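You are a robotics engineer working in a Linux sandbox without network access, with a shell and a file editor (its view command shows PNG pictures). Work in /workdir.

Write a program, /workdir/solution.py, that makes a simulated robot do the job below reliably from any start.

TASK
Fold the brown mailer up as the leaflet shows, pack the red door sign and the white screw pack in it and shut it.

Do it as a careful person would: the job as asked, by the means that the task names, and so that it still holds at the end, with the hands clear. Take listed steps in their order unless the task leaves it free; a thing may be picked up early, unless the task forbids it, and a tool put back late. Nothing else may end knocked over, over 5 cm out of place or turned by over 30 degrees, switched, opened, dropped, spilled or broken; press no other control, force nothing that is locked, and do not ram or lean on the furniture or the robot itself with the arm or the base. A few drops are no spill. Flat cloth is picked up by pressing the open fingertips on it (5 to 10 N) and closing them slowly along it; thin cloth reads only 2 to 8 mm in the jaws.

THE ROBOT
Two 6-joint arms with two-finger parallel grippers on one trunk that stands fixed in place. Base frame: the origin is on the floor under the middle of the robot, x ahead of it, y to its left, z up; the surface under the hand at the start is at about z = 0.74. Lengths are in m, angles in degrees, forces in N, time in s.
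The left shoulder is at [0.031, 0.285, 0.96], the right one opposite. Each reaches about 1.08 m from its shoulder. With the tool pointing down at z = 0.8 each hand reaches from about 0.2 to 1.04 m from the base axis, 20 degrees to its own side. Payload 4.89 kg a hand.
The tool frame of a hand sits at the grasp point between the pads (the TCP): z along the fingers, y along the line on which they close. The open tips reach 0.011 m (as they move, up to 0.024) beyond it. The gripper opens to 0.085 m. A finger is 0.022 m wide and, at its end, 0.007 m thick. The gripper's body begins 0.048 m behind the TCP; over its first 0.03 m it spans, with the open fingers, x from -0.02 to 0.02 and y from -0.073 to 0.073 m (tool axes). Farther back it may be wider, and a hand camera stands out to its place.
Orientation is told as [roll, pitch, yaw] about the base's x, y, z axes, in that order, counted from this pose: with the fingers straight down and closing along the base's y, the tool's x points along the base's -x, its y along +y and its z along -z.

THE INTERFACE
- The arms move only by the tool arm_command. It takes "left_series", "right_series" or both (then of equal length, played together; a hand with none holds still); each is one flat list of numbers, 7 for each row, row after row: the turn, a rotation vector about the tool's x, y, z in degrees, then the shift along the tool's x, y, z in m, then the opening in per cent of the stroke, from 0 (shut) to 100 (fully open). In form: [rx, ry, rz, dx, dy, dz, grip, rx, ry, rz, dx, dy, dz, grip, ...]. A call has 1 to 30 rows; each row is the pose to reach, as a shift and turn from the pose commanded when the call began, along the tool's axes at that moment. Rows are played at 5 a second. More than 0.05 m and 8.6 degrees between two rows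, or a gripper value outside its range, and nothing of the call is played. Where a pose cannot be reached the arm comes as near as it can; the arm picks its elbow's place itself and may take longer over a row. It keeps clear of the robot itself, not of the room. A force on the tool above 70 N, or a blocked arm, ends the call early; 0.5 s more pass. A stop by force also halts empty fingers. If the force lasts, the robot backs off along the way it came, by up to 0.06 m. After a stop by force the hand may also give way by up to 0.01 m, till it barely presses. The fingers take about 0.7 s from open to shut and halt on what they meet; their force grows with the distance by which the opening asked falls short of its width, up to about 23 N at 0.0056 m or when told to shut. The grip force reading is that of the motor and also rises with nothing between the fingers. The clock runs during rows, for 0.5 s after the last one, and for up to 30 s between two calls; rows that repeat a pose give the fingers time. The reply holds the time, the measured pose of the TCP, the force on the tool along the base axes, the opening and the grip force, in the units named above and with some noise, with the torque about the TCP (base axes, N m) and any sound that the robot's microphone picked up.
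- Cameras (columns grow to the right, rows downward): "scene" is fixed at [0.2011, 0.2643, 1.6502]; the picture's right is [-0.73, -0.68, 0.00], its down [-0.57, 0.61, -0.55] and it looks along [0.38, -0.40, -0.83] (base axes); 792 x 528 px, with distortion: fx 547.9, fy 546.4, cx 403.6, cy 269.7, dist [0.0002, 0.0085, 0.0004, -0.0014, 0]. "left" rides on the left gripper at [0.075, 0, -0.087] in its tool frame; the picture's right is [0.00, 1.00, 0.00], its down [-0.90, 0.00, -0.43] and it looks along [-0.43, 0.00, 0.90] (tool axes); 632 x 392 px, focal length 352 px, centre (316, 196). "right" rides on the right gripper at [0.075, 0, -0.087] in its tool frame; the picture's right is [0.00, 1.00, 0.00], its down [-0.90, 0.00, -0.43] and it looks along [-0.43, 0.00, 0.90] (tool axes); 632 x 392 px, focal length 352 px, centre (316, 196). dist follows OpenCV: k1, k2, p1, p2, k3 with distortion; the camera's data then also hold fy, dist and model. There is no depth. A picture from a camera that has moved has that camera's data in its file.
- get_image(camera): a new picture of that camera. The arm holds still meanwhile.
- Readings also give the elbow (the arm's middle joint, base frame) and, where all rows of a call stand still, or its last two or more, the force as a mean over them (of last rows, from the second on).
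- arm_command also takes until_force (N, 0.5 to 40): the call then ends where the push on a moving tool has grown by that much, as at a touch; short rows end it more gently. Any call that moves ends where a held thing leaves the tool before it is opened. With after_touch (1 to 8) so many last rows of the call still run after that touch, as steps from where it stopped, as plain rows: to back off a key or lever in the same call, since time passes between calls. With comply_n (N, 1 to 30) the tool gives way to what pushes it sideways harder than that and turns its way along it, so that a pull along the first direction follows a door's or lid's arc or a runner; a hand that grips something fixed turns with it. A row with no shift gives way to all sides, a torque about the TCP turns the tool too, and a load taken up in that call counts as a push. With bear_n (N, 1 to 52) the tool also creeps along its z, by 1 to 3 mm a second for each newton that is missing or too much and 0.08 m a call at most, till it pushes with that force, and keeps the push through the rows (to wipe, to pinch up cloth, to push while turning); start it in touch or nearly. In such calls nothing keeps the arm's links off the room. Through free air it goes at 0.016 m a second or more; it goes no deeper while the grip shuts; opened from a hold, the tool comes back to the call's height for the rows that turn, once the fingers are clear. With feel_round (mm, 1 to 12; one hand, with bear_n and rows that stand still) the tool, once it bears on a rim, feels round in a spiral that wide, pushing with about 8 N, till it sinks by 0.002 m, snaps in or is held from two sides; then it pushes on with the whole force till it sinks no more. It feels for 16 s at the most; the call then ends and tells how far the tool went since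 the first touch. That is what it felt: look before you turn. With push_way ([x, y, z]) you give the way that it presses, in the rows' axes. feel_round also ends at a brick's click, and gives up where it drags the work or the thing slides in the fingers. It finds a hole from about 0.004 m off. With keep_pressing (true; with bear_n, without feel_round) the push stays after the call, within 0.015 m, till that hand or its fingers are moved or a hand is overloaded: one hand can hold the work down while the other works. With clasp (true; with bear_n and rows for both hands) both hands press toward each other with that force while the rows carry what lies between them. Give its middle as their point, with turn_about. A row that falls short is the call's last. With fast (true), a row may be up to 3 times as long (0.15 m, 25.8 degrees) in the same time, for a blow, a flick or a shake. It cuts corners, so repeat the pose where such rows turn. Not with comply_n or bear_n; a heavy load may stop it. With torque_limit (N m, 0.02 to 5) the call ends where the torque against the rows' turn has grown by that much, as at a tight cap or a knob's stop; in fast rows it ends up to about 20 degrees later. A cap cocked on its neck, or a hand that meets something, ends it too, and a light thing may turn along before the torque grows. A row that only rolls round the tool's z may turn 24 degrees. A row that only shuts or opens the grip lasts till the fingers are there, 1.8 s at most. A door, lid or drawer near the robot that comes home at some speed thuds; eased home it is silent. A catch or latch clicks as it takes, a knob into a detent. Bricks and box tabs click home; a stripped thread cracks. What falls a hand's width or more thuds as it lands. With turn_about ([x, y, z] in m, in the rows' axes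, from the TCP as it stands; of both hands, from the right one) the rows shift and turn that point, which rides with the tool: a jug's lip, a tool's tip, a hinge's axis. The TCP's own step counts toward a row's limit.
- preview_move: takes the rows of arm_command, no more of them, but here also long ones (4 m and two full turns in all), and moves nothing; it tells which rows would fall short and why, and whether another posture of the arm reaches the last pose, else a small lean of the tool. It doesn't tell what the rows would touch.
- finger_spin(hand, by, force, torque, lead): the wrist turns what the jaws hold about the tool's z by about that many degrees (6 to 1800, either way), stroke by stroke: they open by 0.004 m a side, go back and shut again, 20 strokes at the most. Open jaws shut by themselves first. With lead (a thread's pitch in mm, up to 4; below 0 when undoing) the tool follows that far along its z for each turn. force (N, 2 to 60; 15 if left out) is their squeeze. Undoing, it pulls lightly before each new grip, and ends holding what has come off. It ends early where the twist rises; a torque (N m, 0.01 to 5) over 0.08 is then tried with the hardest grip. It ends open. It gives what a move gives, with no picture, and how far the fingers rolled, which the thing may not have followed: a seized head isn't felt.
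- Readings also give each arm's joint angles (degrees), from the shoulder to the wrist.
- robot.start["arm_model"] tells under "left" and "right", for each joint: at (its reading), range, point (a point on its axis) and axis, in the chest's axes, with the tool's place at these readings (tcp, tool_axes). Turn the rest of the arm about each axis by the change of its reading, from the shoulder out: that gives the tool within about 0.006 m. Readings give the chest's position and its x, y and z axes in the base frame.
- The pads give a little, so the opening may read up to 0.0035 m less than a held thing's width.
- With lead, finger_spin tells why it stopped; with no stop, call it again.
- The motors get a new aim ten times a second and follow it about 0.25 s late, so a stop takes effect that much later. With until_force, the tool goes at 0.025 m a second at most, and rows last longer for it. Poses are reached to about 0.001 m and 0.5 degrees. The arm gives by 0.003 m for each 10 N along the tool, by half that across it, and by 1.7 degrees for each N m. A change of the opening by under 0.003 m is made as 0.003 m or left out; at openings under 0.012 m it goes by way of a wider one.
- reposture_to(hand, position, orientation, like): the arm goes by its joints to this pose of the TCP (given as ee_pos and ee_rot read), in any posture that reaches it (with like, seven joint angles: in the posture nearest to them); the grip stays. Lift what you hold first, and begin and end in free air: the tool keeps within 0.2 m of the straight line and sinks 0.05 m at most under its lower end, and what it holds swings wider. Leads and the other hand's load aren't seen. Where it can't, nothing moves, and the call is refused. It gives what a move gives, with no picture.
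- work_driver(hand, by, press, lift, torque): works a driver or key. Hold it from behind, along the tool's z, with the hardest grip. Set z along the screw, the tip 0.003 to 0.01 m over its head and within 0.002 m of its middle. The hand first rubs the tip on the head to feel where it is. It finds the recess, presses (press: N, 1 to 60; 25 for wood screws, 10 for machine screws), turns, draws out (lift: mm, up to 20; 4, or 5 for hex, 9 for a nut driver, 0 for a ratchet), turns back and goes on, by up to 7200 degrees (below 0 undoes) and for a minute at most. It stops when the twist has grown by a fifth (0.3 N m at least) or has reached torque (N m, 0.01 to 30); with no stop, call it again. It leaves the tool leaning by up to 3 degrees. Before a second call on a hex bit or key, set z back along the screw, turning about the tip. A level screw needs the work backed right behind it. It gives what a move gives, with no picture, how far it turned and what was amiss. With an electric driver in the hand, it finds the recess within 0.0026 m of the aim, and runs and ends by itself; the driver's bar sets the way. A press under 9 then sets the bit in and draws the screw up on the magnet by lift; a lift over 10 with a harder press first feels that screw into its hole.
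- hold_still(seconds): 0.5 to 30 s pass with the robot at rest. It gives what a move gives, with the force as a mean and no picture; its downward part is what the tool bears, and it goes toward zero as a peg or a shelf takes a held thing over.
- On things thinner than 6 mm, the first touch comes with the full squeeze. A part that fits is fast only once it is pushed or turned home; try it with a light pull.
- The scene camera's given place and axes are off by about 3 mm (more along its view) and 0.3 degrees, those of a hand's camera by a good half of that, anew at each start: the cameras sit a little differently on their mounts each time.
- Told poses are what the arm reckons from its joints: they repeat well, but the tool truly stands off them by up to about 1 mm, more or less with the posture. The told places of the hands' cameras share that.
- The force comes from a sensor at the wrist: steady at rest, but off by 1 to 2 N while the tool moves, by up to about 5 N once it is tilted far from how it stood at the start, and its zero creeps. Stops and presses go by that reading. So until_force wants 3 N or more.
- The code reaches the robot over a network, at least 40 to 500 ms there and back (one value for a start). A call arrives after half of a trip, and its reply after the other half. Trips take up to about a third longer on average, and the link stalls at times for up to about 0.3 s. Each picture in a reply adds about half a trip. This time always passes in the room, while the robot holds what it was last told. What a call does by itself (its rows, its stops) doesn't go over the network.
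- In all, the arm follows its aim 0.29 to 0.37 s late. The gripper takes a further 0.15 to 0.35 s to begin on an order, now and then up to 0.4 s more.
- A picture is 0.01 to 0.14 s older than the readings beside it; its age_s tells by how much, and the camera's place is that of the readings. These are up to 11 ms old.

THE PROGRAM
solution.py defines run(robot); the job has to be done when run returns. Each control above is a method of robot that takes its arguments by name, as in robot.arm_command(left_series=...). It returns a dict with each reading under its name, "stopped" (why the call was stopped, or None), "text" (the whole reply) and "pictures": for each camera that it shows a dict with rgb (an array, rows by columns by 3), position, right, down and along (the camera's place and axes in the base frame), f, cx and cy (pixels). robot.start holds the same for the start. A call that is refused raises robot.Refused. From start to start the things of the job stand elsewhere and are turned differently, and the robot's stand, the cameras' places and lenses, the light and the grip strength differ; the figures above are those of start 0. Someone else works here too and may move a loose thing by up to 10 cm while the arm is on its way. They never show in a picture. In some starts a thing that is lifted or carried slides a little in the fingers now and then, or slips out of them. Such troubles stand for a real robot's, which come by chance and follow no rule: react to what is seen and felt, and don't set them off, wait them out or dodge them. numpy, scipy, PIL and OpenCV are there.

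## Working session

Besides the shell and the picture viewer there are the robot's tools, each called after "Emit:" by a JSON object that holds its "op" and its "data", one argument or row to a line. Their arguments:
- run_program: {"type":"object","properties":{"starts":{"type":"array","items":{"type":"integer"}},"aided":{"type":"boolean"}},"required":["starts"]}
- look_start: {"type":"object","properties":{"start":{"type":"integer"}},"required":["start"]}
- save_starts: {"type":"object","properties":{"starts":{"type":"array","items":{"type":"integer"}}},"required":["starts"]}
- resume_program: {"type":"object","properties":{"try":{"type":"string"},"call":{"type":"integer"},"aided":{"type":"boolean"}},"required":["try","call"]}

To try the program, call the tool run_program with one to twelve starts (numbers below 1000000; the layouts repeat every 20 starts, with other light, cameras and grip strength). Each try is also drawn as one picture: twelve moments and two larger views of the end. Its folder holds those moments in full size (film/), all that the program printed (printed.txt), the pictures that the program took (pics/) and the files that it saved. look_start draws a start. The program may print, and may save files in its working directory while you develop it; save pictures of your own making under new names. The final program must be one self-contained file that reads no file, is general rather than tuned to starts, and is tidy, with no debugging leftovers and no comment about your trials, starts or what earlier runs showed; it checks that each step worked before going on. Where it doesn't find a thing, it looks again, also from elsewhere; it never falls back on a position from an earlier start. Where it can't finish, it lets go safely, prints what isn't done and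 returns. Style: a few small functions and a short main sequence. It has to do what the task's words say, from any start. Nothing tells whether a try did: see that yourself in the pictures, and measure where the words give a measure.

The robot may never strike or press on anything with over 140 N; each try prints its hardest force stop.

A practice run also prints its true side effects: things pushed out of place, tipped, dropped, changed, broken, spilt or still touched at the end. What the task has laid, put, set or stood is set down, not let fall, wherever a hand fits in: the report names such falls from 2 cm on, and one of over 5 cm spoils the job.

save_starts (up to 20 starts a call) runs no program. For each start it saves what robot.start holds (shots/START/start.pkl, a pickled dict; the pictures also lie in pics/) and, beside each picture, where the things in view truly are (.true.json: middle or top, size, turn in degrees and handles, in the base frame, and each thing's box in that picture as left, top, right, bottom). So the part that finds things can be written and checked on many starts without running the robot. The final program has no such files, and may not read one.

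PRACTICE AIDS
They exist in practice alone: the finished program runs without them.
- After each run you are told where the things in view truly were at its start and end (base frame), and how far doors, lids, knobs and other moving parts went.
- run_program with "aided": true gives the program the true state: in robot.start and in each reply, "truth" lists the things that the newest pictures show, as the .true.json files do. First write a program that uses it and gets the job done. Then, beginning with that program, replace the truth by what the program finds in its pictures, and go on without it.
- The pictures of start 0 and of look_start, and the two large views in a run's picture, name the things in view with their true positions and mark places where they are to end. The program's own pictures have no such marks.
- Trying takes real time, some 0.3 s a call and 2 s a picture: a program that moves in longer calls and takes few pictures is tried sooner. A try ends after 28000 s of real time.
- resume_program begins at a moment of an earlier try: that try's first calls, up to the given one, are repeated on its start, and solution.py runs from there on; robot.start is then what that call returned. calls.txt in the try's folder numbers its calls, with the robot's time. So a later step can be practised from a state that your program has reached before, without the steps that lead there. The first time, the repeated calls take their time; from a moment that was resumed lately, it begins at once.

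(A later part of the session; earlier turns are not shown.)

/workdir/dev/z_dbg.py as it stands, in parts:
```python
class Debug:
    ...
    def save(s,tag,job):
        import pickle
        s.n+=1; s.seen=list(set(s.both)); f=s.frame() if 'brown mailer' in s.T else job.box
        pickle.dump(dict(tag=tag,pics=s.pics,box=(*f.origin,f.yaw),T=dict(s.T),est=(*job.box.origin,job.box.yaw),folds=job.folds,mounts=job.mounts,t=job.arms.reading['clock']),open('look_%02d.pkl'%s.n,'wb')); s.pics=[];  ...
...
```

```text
truly, parts that move: brown mailer left lid wing turns from 90 (shut) to 0 (open) degrees: 0 at the start, 0 to 159.1 on the way, 93.8 at the end; brown mailer left back ear turns from 90 (shut) to 0 (open) degrees: 0 at the start, -11.8 to 146.3 on the way, 89.5 at the end; brown mailer right inner wall turns from 90 (shut) to 0 (open) degrees: 0 at the start, 0 to 123.8 on the way, 93 at the end; brown mailer right wall top turns from 90 (shut) to 0 (open) degrees: 0 at the start, -1.1 to 87 on the way, 86.2 at the end; brown mailer lid turns from 90 (shut) to 0 (open) degrees: -0 at the start, -48.2 to 91.2 on the way, 91.2 at the end; brown mailer right front ear turns from 90 (shut) to 0 (open) degrees: -0 at the start, -25.4 to 150.2 on the way, 89.5 at the end; brown mailer right outer wall turns from 90 (shut) to 0 (open) degrees: -0 at the start, -0.1 to 90.5 on the way, 89.5 at the end; brown mailer left wall top turns from 90 (shut) to 0 (open) degrees: 0 at the start, -1.2 to 82.1 on the way, 81.2 at the end

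start 226: the program ran to its end; ended at 660 s after 276 calls; force stops 0; side effects: none; picture: runs/064_start226/film.png
truly, at the start (base frame, m): brown mailer middle [0.456, -0.108, 0.741], turned -104.0 degrees; red door sign middle [0.478, 0.334, 0.748], turned -125.0 degrees; brown mailer inside top [0.46, -0.109, 0.743], turned -104.0 degrees; white screw pack middle [0.494, -0.407, 0.748], turned -86.0 degrees; brown mailer right lid wing middle [0.601, -0.256, 0.741], turned to 0.0 degrees (shut 90.0, open 0.0); brown mailer right back ear middle [0.511, -0.247, 0.741], turned to 0.0 degrees (shut 90.0, open 0.0); brown mailer left inner wall middle [0.503, 0.079, 0.741], turned to 0.0 degrees (shut 90.0, open 0.0); brown mailer right inner wall middle [0.409, -0.296, 0.741], turned to 0.0 degrees (shut 90.0, open 0.0); brown mailer left wall top middle [0.495, 0.048, 0.741], turned to 0.0 degrees (shut 90.0, open 0.0); orange t-shirt middle [0.647, -0.69, 0.775], its own corners (two of the hem, then the upper outer ends) [[0.566, -0.685, 0.742], [0.642, -0.667, 0.741], [0.663, -0.788, 0.741], [0.586, -0.617, 0.743]], the middle of its top edge [0.739, -0.743, 0.742], 17% lying open; brown mailer left back ear middle [0.57, -0.012, 0.741], turned to 0.0 degrees (shut 90.0, open 0.0); brown mailer right wall top middle [0.417, -0.264, 0.741], turned to 0.0 degrees (shut 90.0, open 0.0); brown mailer left outer wall middle [0.487, 0.016, 0.741], turned to -0.0 degrees (shut 90.0, open 0.0); brown mailer left lid wing middle [0.654, -0.045, 0.741], turned to 0.0 degrees (shut 90.0, open 0.0); brown mailer right outer wall middle [0.425, -0.232, 0.741], turned to -0.0 degrees (shut 90.0, open 0.0); brown mailer lid middle [0.626, -0.15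, 0.741], turned to -0.0 degrees (shut 90.0, open 0.0)
truly, at the end (base frame, m): brown mailer left wall top middle [0.534, 0.045, 0.801], turned to 81.6 degrees (shut 90.0, open 0.0); brown mailer right wall top middle [0.536, -0.146, 0.801], turned to 82.7 degrees (shut 90.0, open 0.0); brown mailer left lid wing middle [0.534, 0.035, 0.776], turned to 93.7 degrees (shut 90.0, open 0.0); brown mailer right lid wing middle [0.536, -0.136, 0.777], turned to 95.1 degrees (shut 90.0, open 0.0); brown mailer left outer wall middle [0.534, 0.048, 0.771], turned to 89.6 degrees (shut 90.0, open 0.0); brown mailer right outer wall middle [0.536, -0.149, 0.771], turned to 89.6 degrees (shut 90.0, open 0.0); brown mailer left inner wall middle [0.534, 0.041, 0.772], turned to 97.6 degrees (shut 90.0, open 0.0); brown mailer right inner wall middle [0.536, -0.142, 0.772], turned to 96.6 degrees (shut 90.0, open 0.0); brown mailer lid middle [0.535, -0.051, 0.798], turned to 91.0 degrees (shut 90.0, open 0.0); brown mailer back wall middle [0.594, -0.05, 0.771], turned to 91.3 degrees (shut 90.0, open 0.0); brown mailer front wall middle [0.476, -0.051, 0.771], turned to 89.1 degrees (shut 90.0, open 0.0); brown mailer tuck flap middle [0.479, -0.051, 0.77], turned to 88.6 degrees (shut 90.0, open 0.0)
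truly, parts that move: brown mailer right lid wing turns from 90 (shut) to 0 (open) degrees: 0 at the start, 0 to 161.3 on the way, 95.1 at the end; brown mailer right back ear turns from 90 (shut) to 0 (open) degrees: 0 at the start, -12.6 to 145.8 on the way, 89.5 at the end; brown mailer left inner wall turns from 90 (shut) to 0 (open) degrees: 0 at the start, 0 to 135.3 on the way, 97.6 at the end; brown mailer right inner wall turns from 90 (shut) to 0 (open) degrees: 0 at the start, 0 to 125.8 on the way, 96.6 at the end; brown mailer left wall top turns from 90 (shut) to 0 (open) degrees: 0 at the start, -1.2 to 82.4 on the way, 81.6 at the end; brown mailer left back ear turns from 90 (shut) to 0 (open) degrees: 0 at the start, -12.6 to 145.3 on the way, 89.5 at the end; brown mailer right wall top turns from 90 (shut) to 0 (open) degrees: 0 at the start, -1.1 to 83.3 on the way, 82.7 at the end; brown mailer left outer wall turns from 90 (shut) to 0 (open) degrees: -0 at the start, -0.1 to 90.5 on the way, 89.6 at the end

start 227: the program ran to its end; ended at 717 s after 302 calls; force stops 0; side effects: none; picture: runs/064_start227/film.png
truly, at the start (base frame, m): brown mailer middle [0.392, -0.008, 0.741], turned -128.0 degrees; red door sign middle [0.467, 0.317, 0.748], turned -78.0 degrees; brown mailer inside top [0.395, -0.011, 0.743], turned -128.0 degrees; white screw pack middle [0.433, -0.301, 0.748], turned -126.0 degrees; brown mailer tuck flap middle [0.595, -0.168, 0.741], turned to -0.0 degrees (shut 90.0, open 0.0); brown mailer right lid wing middle [0.464, -0.203, 0.741], turned to 0.0 degrees (shut 90.0, open 0.0); brown mailer lid middle [0.53, -0.117, 0.741], turned to -0.0 degrees (shut 90.0, open 0.0); mailer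 leaflet middle [0.836, 0.05, 0.873], turned -98.0 degrees; brown mailer left inner wall middle [0.512, 0.143, 0.741], turned to 0.0 degrees (shut 90.0, open 0.0); brown mailer right back ear middle [0.386, -0.157, 0.741], turned to 0.0 degrees (shut 90.0, open 0.0); brown mailer left wall top middle [0.492, 0.118, 0.741], turned to 0.0 degrees (shut 90.0, open 0.0); brown mailer back wall middle [0.462, -0.063, 0.741], turned to -0.0 degrees (shut 90.0, open 0.0); brown mailer left lid wing middle [0.598, -0.032, 0.741], turned to 0.0 degrees (shut 90.0, open 0.0); brown mailer left outer wall middle [0.471, 0.092, 0.741], turned to -0.0 degrees (shut 90.0, open 0.0); brown mailer left back ear middle [0.536, 0.033, 0.741], turned to 0.0 degrees (shut 90.0, open 0.0); brown mailer left front ear middle [0.399, 0.141, 0.741], turned to -0.0 degrees (shut 90.0, open 0.0)
truly, at the end (base frame, m): brown mailer left wall top middle [0.511, 0.084, 0.801], turned to 81.9 degrees (shut 90.0, open 0.0); brown mailer right wall top middle [0.512, -0.106, 0.801], turned to 83.6 degrees (shut 90.0, open 0.0); brown mailer left lid wing middle [0.511, 0.075, 0.776], turned to 93.5 degrees (shut 90.0, open 0.0); brown mailer right lid wing middle [0.512, -0.096, 0.776], turned to 94.5 degrees (shut 90.0, open 0.0); brown mailer left outer wall middle [0.511, 0.088, 0.771], turned to 89.6 degrees (shut 90.0, open 0.0); brown mailer right outer wall middle [0.512, -0.109, 0.771], turned to 89.6 degrees (shut 90.0, open 0.0); brown mailer left inner wall middle [0.511, 0.08, 0.772], turned to 97.4 degrees (shut 90.0, open 0.0); brown mailer right inner wall middle [0.512, -0.102, 0.772], turned to 95.6 degrees (shut 90.0, open 0.0); brown mailer lid middle [0.512, -0.011, 0.798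], turned to 91.0 degrees (shut 90.0, open 0.0); brown mailer back wall middle [0.57, -0.011, 0.771], turned to 91.3 degrees (shut 90.0, open 0.0); brown mailer front wall middle [0.452, -0.011, 0.771], turned to 89.1 degrees (shut 90.0, open 0.0); brown mailer tuck flap middle [0.455, -0.011, 0.77], turned to 88.6 degrees (shut 90.0, open 0.0); mailer leaflet middle [0.836, 0.05, 0.873], turned -98.0 degrees
truly, parts that move: brown mailer tuck flap turns from 90 (shut) to 0 (open) degrees: -0 at the start, -0 to 115.3 on the way, 88.6 at the end; brown mailer right lid wing turns from 90 (shut) to 0 (open) degrees: 0 at the start, 0 to 160.4 on the way, 94.5 at the end; brown mailer lid turns from 90 (shut) to 0 (open) degrees: -0 at the start, -48.2 to 91 on the way, 91 at the end; brown mailer left inner wall turns from 90 (shut) to 0 (open) degrees: 0 at the start, 0 to 133 on the way, 97.4 at the end; brown mailer right back ear turns from 90 (shut) to 0 (open) degrees: 0 at the start, -12.3 to 146.1 on the way, 89.5 at the end; brown mailer left wall top turns from 90 (shut) to 0 (open) degrees: 0 at the start, -1.4 to 82.6 on the way, 81.9 at the end; brown mailer back wall turns from 90 (shut) to 0 (open) degrees: -0 at the start, -0 to 141.9 on the way, 91.3 at the end; brown mailer left lid wing turns from 90 (shut) to 0 (open) degrees: 0 at the start, 0 to 159.1 on the way, 93.5 at the end

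start 228: the program ran to its end; ended at 658 s after 280 calls; force stops 0; side effects: none; picture: runs/064_start228/film.png
truly, at the start (base frame, m): brown mailer middle [0.446, -0.136, 0.741], turned -68.0 degrees; red door sign middle [0.43, 0.244, 0.748], turned 18.0 degrees; brown mailer inside top [0.449, -0.134, 0.743], turned -68.0 degrees; white screw pack middle [0.438, -0.395, 0.748], turned -105.0 degrees; brown mailer right inner wall middle [0.518, -0.315, 0.741], turned to 0.0 degrees (shut 90.0, open 0.0); brown mailer left lid wing middle [0.569, 0.031, 0.741], turned to 0.0 degrees (shut 90.0, open 0.0); brown mailer right wall top middle [0.506, -0.285, 0.741], turned to 0.0 degrees (shut 90.0, open 0.0); brown mailer left back ear middle [0.481, 0.009, 0.741], turned to 0.0 degrees (shut 90.0, open 0.0); brown mailer right outer wall middle [0.494, -0.254, 0.741], turned to -0.0 degrees (shut 90.0, open 0.0); brown mailer right front ear middle [0.41, -0.281, 0.741], turned to -0.0 degrees (shut 90.0, open 0.0); brown mailer lid middle [0.608, -0.07, 0.741], turned to -0.0 degrees (shut 90.0, open 0.0); brown mailer right back ear middle [0.572, -0.215, 0.741], turned to 0.0 degrees (shut 90.0, open 0.0); brown mailer left inner wall middle [0.373, 0.043, 0.741], turned to 0.0 degrees (shut 90.0, open 0.0); brown mailer left wall top middle [0.385, 0.013, 0.741], turned to 0.0 degrees (shut 90.0, open 0.0); brown mailer left outer wall middle [0.398, -0.017, 0.741], turned to -0.0 degrees (shut 90.0, open 0.0); brown mailer tuck flap middle [0.686, -0.039, 0.741], turned to -0.0 degrees (shut 90.0, open 0.0)
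truly, at the end (base frame, m): brown mailer right wall top middle [0.537, -0.174, 0.801], turned to 83.2 degrees (shut 90.0, open 0.0); brown mailer left wall top middle [0.533, 0.016, 0.801], turned to 80.6 degrees (shut 90.0, open 0.0); brown mailer right lid wing middle [0.537, -0.164, 0.777], turned to 95.9 degrees (shut 90.0, open 0.0); brown mailer right outer wall middle [0.537, -0.177, 0.771], turned to 89.6 degrees (shut 90.0, open 0.0); brown mailer right inner wall middle [0.537, -0.17, 0.772], turned to 96.0 degrees (shut 90.0, open 0.0); brown mailer left lid wing middle [0.534, 0.006, 0.777], turned to 94.4 degrees (shut 90.0, open 0.0); brown mailer left outer wall middle [0.533, 0.02, 0.771], turned to 89.6 degrees (shut 90.0, open 0.0); brown mailer left inner wall middle [0.534, 0.013, 0.773], turned to 98.6 degrees (shut 90.0, open 0.0); brown mailer lid middle [0.535, -0.079, 0.798], turned to 91.1 degrees (shut 90.0, open 0.0); brown mailer back wall middle [0.593, -0.078, 0.771], turned to 91.2 degrees (shut 90.0, open 0.0); brown mailer front wall middle [0.476, -0.08, 0.771], turned to 89.2 degrees (shut 90.0, open 0.0); brown mailer tuck flap middle [0.479, -0.08, 0.77], turned to 88.5 degrees (shut 90.0, open 0.0); mailer leaflet middle [0.852, -0.171, 0.873], turned -82.0 degrees
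truly, parts that move: brown mailer right inner wall turns from 90 (shut) to 0 (open) degrees: 0 at the start, 0 to 124.3 on the way, 96 at the end; brown mailer left lid wing turns from 90 (shut) to 0 (open) degrees: 0 at the start, 0 to 160.2 on the way, 94.4 at the end; brown mailer right wall top turns from 90 (shut) to 0 (open) degrees: 0 at the start, -1.2 to 83.8 on the way, 83.2 at the end; brown mailer left back ear turns from 90 (shut) to 0 (open) degrees: 0 at the start, -12.4 to 146.9 on the way, 89.5 at the end; brown mailer right outer wall turns from 90 (shut) to 0 (open) degrees: -0 at the start, -0.1 to 90.5 on the way, 89.6 at the end; brown mailer right front ear turns from 90 (shut) to 0 (open) degrees: -0 at the start, -27.2 to 149 on the way, 89.5 at the end; brown mailer lid turns from 90 (shut) to 0 (open) degrees: -0 at the start, -46.7 to 91.1 on the way, 91.1 at the end; brown mailer right back ear turns from 90 (shut) to 0 (open) degrees: 0 at the start, -12.4 to 148.2 on the way, 89.5 at the end

start 229: the program ran to its end; ended at 720 s after 275 calls; force stops 0; side effects: none; picture: runs/064_start229/film.png
truly, at the start (base frame, m): brown mailer middle [0.492, -0.097, 0.741], turned -66.0 degrees; red door sign middle [0.506, 0.252, 0.748], turned -46.0 degrees; brown mailer inside top [0.496, -0.096, 0.743], turned -66.0 degrees; white screw pack middle [0.542, -0.384, 0.748], turned -107.0 degrees; brown mailer left back ear middle [0.523, 0.049, 0.741], turned to 0.0 degrees (shut 90.0, open 0.0); brown mailer left lid wing middle [0.609, 0.074, 0.741], turned to 0.0 degrees (shut 90.0, open 0.0); brown mailer left wall top middle [0.427, 0.049, 0.741], turned to 0.0 degrees (shut 90.0, open 0.0); brown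 mailer left outer wall middle [0.44, 0.019, 0.741], turned to -0.0 degrees (shut 90.0, open 0.0); brown mailer left inner wall middle [0.414, 0.079, 0.741], turned to 0.0 degrees (shut 90.0, open 0.0); brown mailer lid middle [0.653, -0.026, 0.741], turned to -0.0 degrees (shut 90.0, open 0.0); brown mailer back wall middle [0.573, -0.061, 0.741], turned to -0.0 degrees (shut 90.0, open 0.0); brown mailer right inner wall middle [0.571, -0.274, 0.741], turned to 0.0 degrees (shut 90.0, open 0.0); brown mailer right wall top middle [0.558, -0.244, 0.741], turned to 0.0 degrees (shut 90.0, open 0.0); brown mailer tuck flap middle [0.729, 0.008, 0.741], turned to -0.0 degrees (shut 90.0, open 0.0); brown mailer left front ear middle [0.363, -0.023, 0.741], turned to -0.0 degrees (shut 90.0, open 0.0); brown mailer right back ear middle [0.622, -0.172, 0.741], turned to 0.0 degrees (shut 90.0, open 0.0)
truly, at the end (base frame, m): brown mailer left wall top middle [0.536, 0.015, 0.801], turned to 82.7 degrees (shut 90.0, open 0.0); brown mailer right wall top middle [0.54, -0.175, 0.801], turned to 83.1 degrees (shut 90.0, open 0.0); brown mailer left lid wing middle [0.536, 0.005, 0.777], turned to 94.8 degrees (shut 90.0, open 0.0); brown mailer right lid wing middle [0.54, -0.165, 0.776], turned to 94.6 degrees (shut 90.0, open 0.0); brown mailer left outer wall middle [0.536, 0.018, 0.771], turned to 89.6 degrees (shut 90.0, open 0.0); brown mailer right outer wall middle [0.54, -0.179, 0.771], turned to 89.6 degrees (shut 90.0, open 0.0); brown mailer left inner wall middle [0.536, 0.011, 0.772], turned to 96.6 degrees (shut 90.0, open 0.0); brown mailer right inner wall middle [0.54, -0.172, 0.772], turned to 96.1 degrees (shut 90.0, open 0.0); brown mailer lid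 middle [0.538, -0.08, 0.798], turned to 91.0 degrees (shut 90.0, open 0.0); brown mailer back wall middle [0.596, -0.079, 0.771], turned to 91.3 degrees (shut 90.0, open 0.0); brown mailer front wall middle [0.479, -0.081, 0.771], turned to 89.1 degrees (shut 90.0, open 0.0); brown mailer tuck flap middle [0.482, -0.081, 0.77], turned to 88.6 degrees (shut 90.0, open 0.0); mailer leaflet middle [0.895, -0.116, 0.873], turned -78.0 degrees
truly, parts that move: brown mailer left back ear turns from 90 (shut) to 0 (open) degrees: 0 at the start, -12.1 to 145.9 on the way, 89.5 at the end; brown mailer left lid wing turns from 90 (shut) to 0 (open) degrees: 0 at the start, 0 to 160.6 on the way, 94.8 at the end; brown mailer left wall top turns from 90 (shut) to 0 (open) degrees: 0 at the start, -1.3 to 83.5 on the way, 82.7 at the end; brown mailer left outer wall turns from 90 (shut) to 0 (open) degrees: -0 at the start, -0.1 to 90.5 on the way, 89.6 at the end; brown mailer left inner wall turns from 90 (shut) to 0 (open) degrees: 0 at the start, 0 to 132.3 on the way, 96.6 at the end; brown mailer lid turns from 90 (shut) to 0 (open) degrees: -0 at the start, -47.9 to 91 on the way, 91 at the end; brown mailer back wall turns from 90 (shut) to 0 (open) degrees: -0 at the start, -0 to 141.8 on the way, 91.3 at the end; brown mailer right inner wall turns from 90 (shut) to 0 (open) degrees: 0 at the start, 0 to 122.7 on the way, 96.1 at the end
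```

```bash
cd /workdir && cmp solution.py dev/final_064.py && echo same && wc -l solution.py && ls runs | grep 064 && python3 - <<'E'
import glob
from PIL import Image, ImageDraw
rows=[]
ds=sorted(glob.glob('/workdir/runs/064_start22*'))
W,H=320,260
M=Image.new('RGB',(W*5,H*4))
for i,d in enumerate(ds):
    ps=sorted(glob.glob(d+'/pics/*_right.png'))[-2:]
    for j,p in enumerate(ps):
        im=Image.open(p).convert('RGB').crop((312,40,632,300))
        ImageDraw.Draw(im).text((4,4),d[-3:]+' '+p.split('/')[-1],fill=(255,255,0))
        M.paste(im,((i%5)*W,((i//5)*2+j)*H))
M.save('/workdir/dev/two.png')
E
cat runs/064_start220/printed.txt; ls runs/064_start220/pics | grep png
```

```text
same
877 solution.py
064_start220
064_start221
064_start222
064_start223
064_start224
064_start225
064_start226
064_start227
064_start228
064_start229
pack the door sign: the door sign is not in the fingers
000_left.png
000_right.png
000_scene.png
002_right.png
003_left.png
006_right.png
007_left.png
009_right.png
011_left.png
018_right.png
026_right.png
027_left.png
038_right.png
039_left.png
047_right.png
048_left.png
079_right.png
080_left.png
095_right.png
096_left.png
104_right.png
105_left.png
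137_right.png
138_left.png
156_right.png
157_left.png
175_right.png
176_left.png
208_right.png
209_left.png
246_right.png
247_left.png
258_right.png
259_left.png
270_right.png
271_left.png
282_right.png
284_left.png
293_right.png
294_left.png
301_left.png
307_right.png
308_left.png
324_right.png
325_left.png
332_right.png
338_right.png
339_left.png
352_right.png
353_left.png
```

View /workdir/dev/two.png

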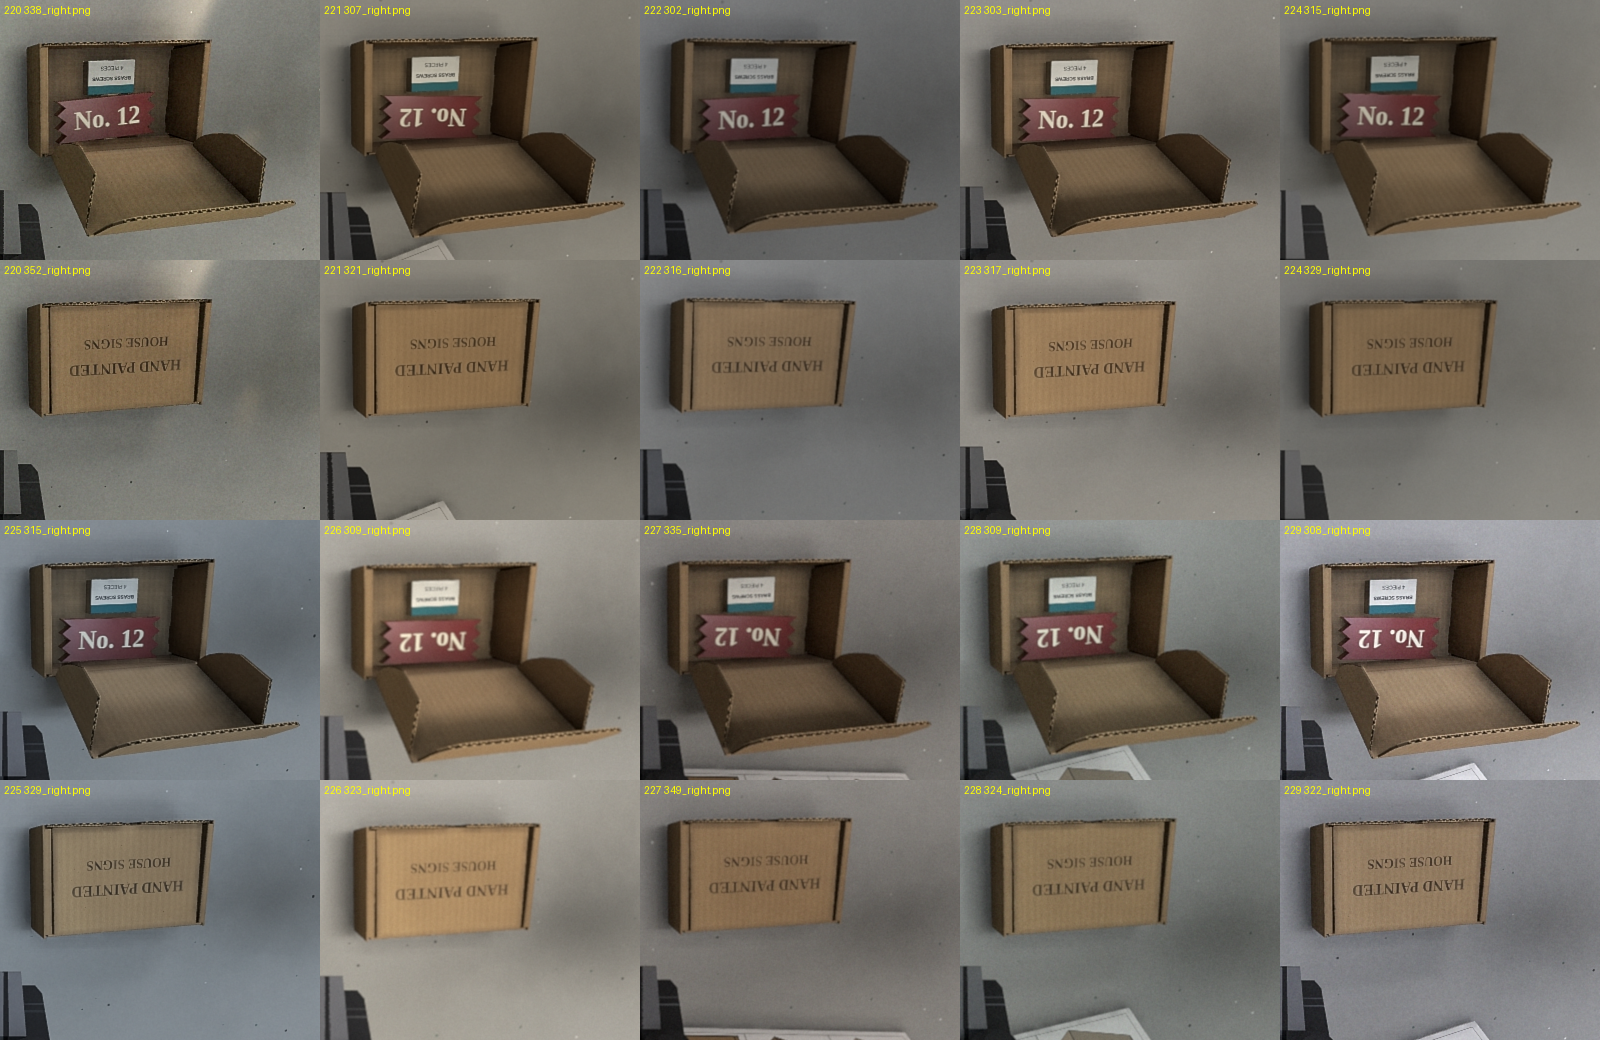

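```bash
cd /workdir && ls runs/064_start220; sed -n '268,312p' runs/064_start220/calls.txt | cut -c1-260; grep -n "not in the fingers" -B32 -A12 solution.py | sed -n 1,110p
python3 - <<'E'
from PIL import Image, ImageDraw
d='/workdir/runs/064_start220/pics/'
ns=['270_right','271_left','282_right','284_left','293_right','294_left','301_left','307_right','308_left']
M=Image.new('RGB',(632*3,392*3))
for i,n in enumerate(ns):
    im=Image.open(d+n+'.png').convert('RGB'); ImageDraw.Draw(im).text((4,4),n,fill=(255,255,0))
    M.paste(im,((i%3)*632,(i//3)*392))
M.save('/workdir/dev/s220.png')
E
```

```text
calls.txt
film
film.png
pics
printed.txt
solution.py
268 661.1 s hold_still
269 662.3 s arm_command
270 663.4 s arm_command
271 664.6 s arm_command
272 665.7 s arm_command
273 666.8 s arm_command
274 669.3 s arm_command
275 671.6 s arm_command
276 673.5 s arm_command
277 677.5 s arm_command
278 677.7 s get_image
279 678.1 s get_image
280 687.0 s arm_command
281 690.7 s arm_command
282 693.2 s arm_command
283 700.2 s arm_command
284 702.1 s arm_command
285 702.4 s get_image
286 704.3 s arm_command
287 706.5 s arm_command
288 708.6 s arm_command
289 711.7 s arm_command
290 714.9 s arm_command
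291 715.1 s get_image
292 715.6 s get_image
293 723.0 s arm_command
294 725.1 s arm_command
295 729.5 s arm_command
296 736.4 s arm_command
297 738.2 s arm_command
298 742.3 s arm_command
299 745.6 s arm_command
300 751.4 s hold_still
301 753.5 s arm_command
302 755.5 s arm_command
303 759.3 s arm_command
304 759.6 s get_image
305 760.0 s get_image
670-            (50, 48, 42, 28, 15), (0, 0, -10, -32, -45), (12, 11, 6, 8, 8), (7, 12, 8, 1, -3)))
671-        point = vec(87, 0, along) + radius * heading(-angle) + off * heading(90 - angle)
672-        return job.box.pose(side, on_lid(lid, point), attitude(out, back))
673-    with floor_held(job, -side):
674-        job.arms.go(side, job.box.pose(side, (220, 60, 170), attitude(40)), at(-22, 90), at(-25))
675-        sweep(job, side, [at(a) for a in (0, 20, 40, 60, 80, 100, 120, 140, 157)],
676-              [at(a) for a in (140, 120, 100, 80, 60)])
677-        job.arms.go(side, at(60, 100, 90))
678-
679-
680-def fold_tuck(job, side):
681-    """Take the tuck flap by its faces, bend it and with it lean the lid back, out of the way of the packing."""
682-    def at(lid, tuck, gap, along=20):
683-        return job.box.pose(side, on_tuck(lid, tuck, 30, along, 0), attitude(0, -lid - tuck, 0), gap)
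684-    with wall_held(job, -side, 30):
685-        job.arms.go(side, at(3, 27, 80, 110), at(3, 27, 80))
686-        job.arms.go(side, *[at(3, 27, 0)] * 5)
687-        sweep(job, side, [at(3 - 55 * t, 27 + 83 * t, 0) for t in np.linspace(0, 1, 7)[1:]],
688-              [at(-42, 88, 0), at(-30, 62, 0), *[at(-30, 62, 60)] * 4, at(-30, 62, 60, 90)])
689-
690-
691-def carry(job, thing, frame, way, rest=0):
692-    """Pick a thing up, take it along `way` in `frame` and set it down square under the last point at height `rest`."""
693-    arms, place = job.arms, job.place(thing)
694-    side = 1 if place.origin[1] < job.box.origin[1] else -1
695-
696-    def at(frame, point, gap, half):
697-        middle = Frame(*frame.world(point), frame.yaw + half)
698-        return *middle.pose(side, (0, 0, 0), attitude(0, 0, thing.cam), thing.span)[:2], gap
699-
700-    def check_grip():
701-        if abs(arms.measured(side)[2] - thing.span) > 5:
702:            raise Failed("the %s is not in the fingers" % thing.name)
703-    take, put = (max((0, 180), key=lambda half: at(f, (0, 0, 0), 0, half)[1][:, 0] @ (-1, -side, 0))
704-                 for f in (place, frame))
705-    arms.go(side, *[at(place, (0, 0, h), 85, take) for h in (110, 75)])
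706-    if arms.go(side, at(place, (0, 0, 6), 85, take), step=5, until_force=8):
707-        raise Failed("the fingers came down on something")
708-    arms.go(side, *[at(place, (0, 0, 6), 0, take)] * 5)
709-    check_grip()
710-    arms.go(side, at(place, (0, 0, 22), 0, take), *[at(frame, point, 0, put) for point in way], step=25)
711-    check_grip()
712-    meant, along = Frame(*frame.world(vec(*way[-1]) - (0, 0, 6)), frame.yaw + put - take), arms.aim[side][1][:, 0]
713-    held = find_thing([job.view(side)], thing, meant, 30, [0]) or meant
714-    u, v, h = way[-1] - along @ frame.axes * (along @ (held.origin - meant.origin))
```

View /workdir/dev/s220.png

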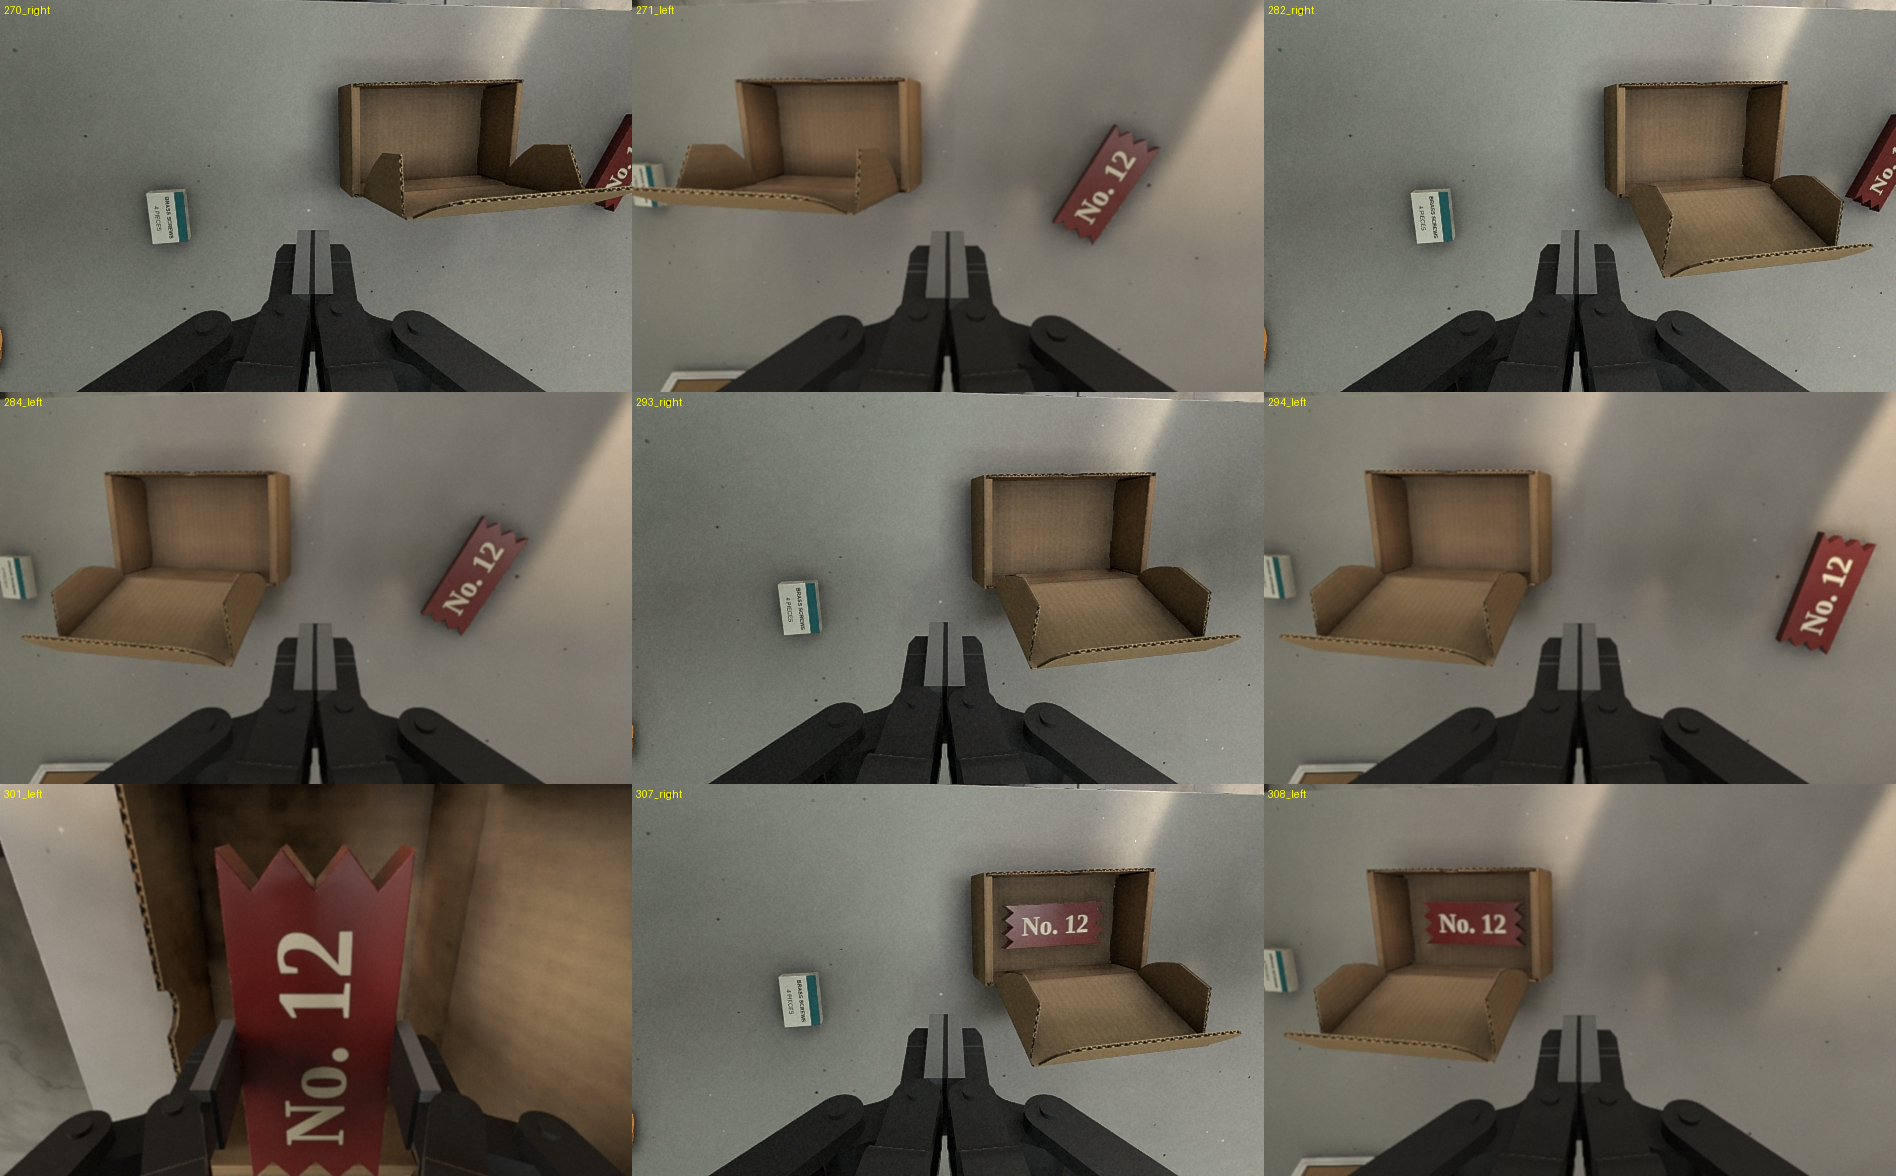

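```bash
cd /workdir && sed -n '255,293p' runs/064_start220/calls.txt | cut -c1-200; sed -n 714,775p solution.py
```

```text
255 632.1 s arm_command
256 632.4 s get_image
257 634.3 s arm_command
258 636.4 s arm_command
259 638.3 s arm_command
260 641.2 s arm_command
261 646.1 s arm_command
262 646.3 s get_image
263 646.7 s get_image
264 652.9 s arm_command
265 654.6 s arm_command
266 657.1 s arm_command
267 659.8 s arm_command
268 661.1 s hold_still
269 662.3 s arm_command
270 663.4 s arm_command
271 664.6 s arm_command
272 665.7 s arm_command
273 666.8 s arm_command
274 669.3 s arm_command
275 671.6 s arm_command
276 673.5 s arm_command
277 677.5 s arm_command
278 677.7 s get_image
279 678.1 s get_image
280 687.0 s arm_command
281 690.7 s arm_command
282 693.2 s arm_command
283 700.2 s arm_command
284 702.1 s arm_command
285 702.4 s get_image
286 704.3 s arm_command
287 706.5 s arm_command
288 708.6 s arm_command
289 711.7 s arm_command
290 714.9 s arm_command
291 715.1 s get_image
292 715.6 s get_image
293 723.0 s arm_command
    u, v, h = way[-1] - along @ frame.axes * (along @ (held.origin - meant.origin))
    arms.go(side, at(frame, (u, v, h), 0, put), at(frame, (u, v, rest + 20), 0, put), step=25)
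    arms.go(side, at(frame, (u, v, rest + 4.5), 0, put), step=3, until_force=4)
    arms.go(side, *[arms.shifted(side, 0, thing.span + 6)] * 4)
    way_out = (u, v, rest + 30), (u, v, 82), (u, v - 60, 86)
    arms.go(side, *[at(frame, point, thing.span + 6, put) for point in way_out], step=15)


def drag(job, thing, u, v):
    """Press a fingertip on a thing that lies in or near the mailer and draw it to (u, v)."""
    arms, start = job.arms, job.box.local(job.place(thing).origin)
    side = 1 if start[0] > 10 else -1

    def at(u, v, h):
        return job.box.pose(side, (side * u, v, h), attitude(0, -12), 0, (11, 0))
    with wall_held(job, -side, 20):
        arms.go(side, at(*start[:2], 100), at(*start[:2], 75))
        if arms.go(side, at(*start[:2], 30), step=5, until_force=6):
            arms.go(side, arms.shifted(side, vec(0, 0, 5)))
        arms.wait(0.5)
        push_until(job, side, vec(0, 0, -1), 8, 24, 3)
        arms.go(side, arms.shifted(side, job.box.axes @ (vec(u, v, 0) - start)), step=4)
        arms.go(side, arms.shifted(side, job.box.axes @ (0, -4, 12)), at(u, min(v, -10), 100), step=15)


def reopen_lid(job, side):
    """Get under the edge of the tuck flap and lean the lid back again."""
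    def at(lid, depth=18):
        axes = attitude(0, np.interp(lid, (-52, 54), (15, -38)))
        edge = on_tuck(lid, job.folds["tuck"], 30, 52, 0)
        return job.box.pose(side, edge + axes[:, 2] * depth, axes, 0, (-11, 0))
    with wall_held(job, -side, 30):
        job.arms.go(side, job.box.pose(side, (120, -140, 200), attitude(0, -15)), at(68, -40))
        sweep(job, side, [at(a) for a in np.linspace(68, -58, 10)], [at(-45), at(-30), at(-15), at(-15, -50)])


def shut_lid(job, side):
    """Close the lid with one finger on it and one on its tuck flap, which is bent in behind the front wall."""
    arms, box = job.arms, job.box

    def by_tuck(lid, tuck, off):
        return box.pose(side, on_tuck(lid, tuck, -30, 33, off), attitude(0, lid / 2, 0), 49, (0, 24.5))

    def by_lid(lid, lean=0, gap=60, off=MID):
        return box.pose(side, on_lid(lid, vec(-30, off, 81.4)) + (0, 1, 0), attitude(0, lean, 0), gap, (0, -gap / 2))

    def by_both(lid, tuck):
        return by_lid(lid, 90 - lid - tuck / 2, 2 * (33 * cos(tuck / 2) + MID * sin(tuck / 2)))
    with wall_held(job, -side, 38):
        arms.go(side, box.pose(side, (30, 40, 260), attitude(0, -15, 0), 49),
                by_tuck(-30, 62, 50), by_tuck(-34, 62, 20))
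        arms.go(side, by_tuck(-25, 62, 12), by_tuck(-5, 66, 6), by_tuck(10, 76, 3), by_both(22, 90), by_both(35, 90),
                by_both(45, 90), by_both(48, 110), *[by_both(50, 120)] * 4, step=8)
        arms.go(side, by_both(58, 120), by_both(66, 120), *[by_both(71.5, 114)] * 2, step=5)
        arms.go(side, by_lid(72.5, -22, 52), by_lid(77, -10), by_lid(83), by_lid(88), by_lid(94), step=4)
        arms.wait(5)
        arms.go(side, by_lid(90, off=5), by_lid(90, off=80), step=15)

# ---------------------------------------------------------------- the job

def attempt(job, name, action, done, folds=None, tries=3):
    """Do a step, and again while the cameras do not show it done. `folds` are the angles that it should leave."""
```

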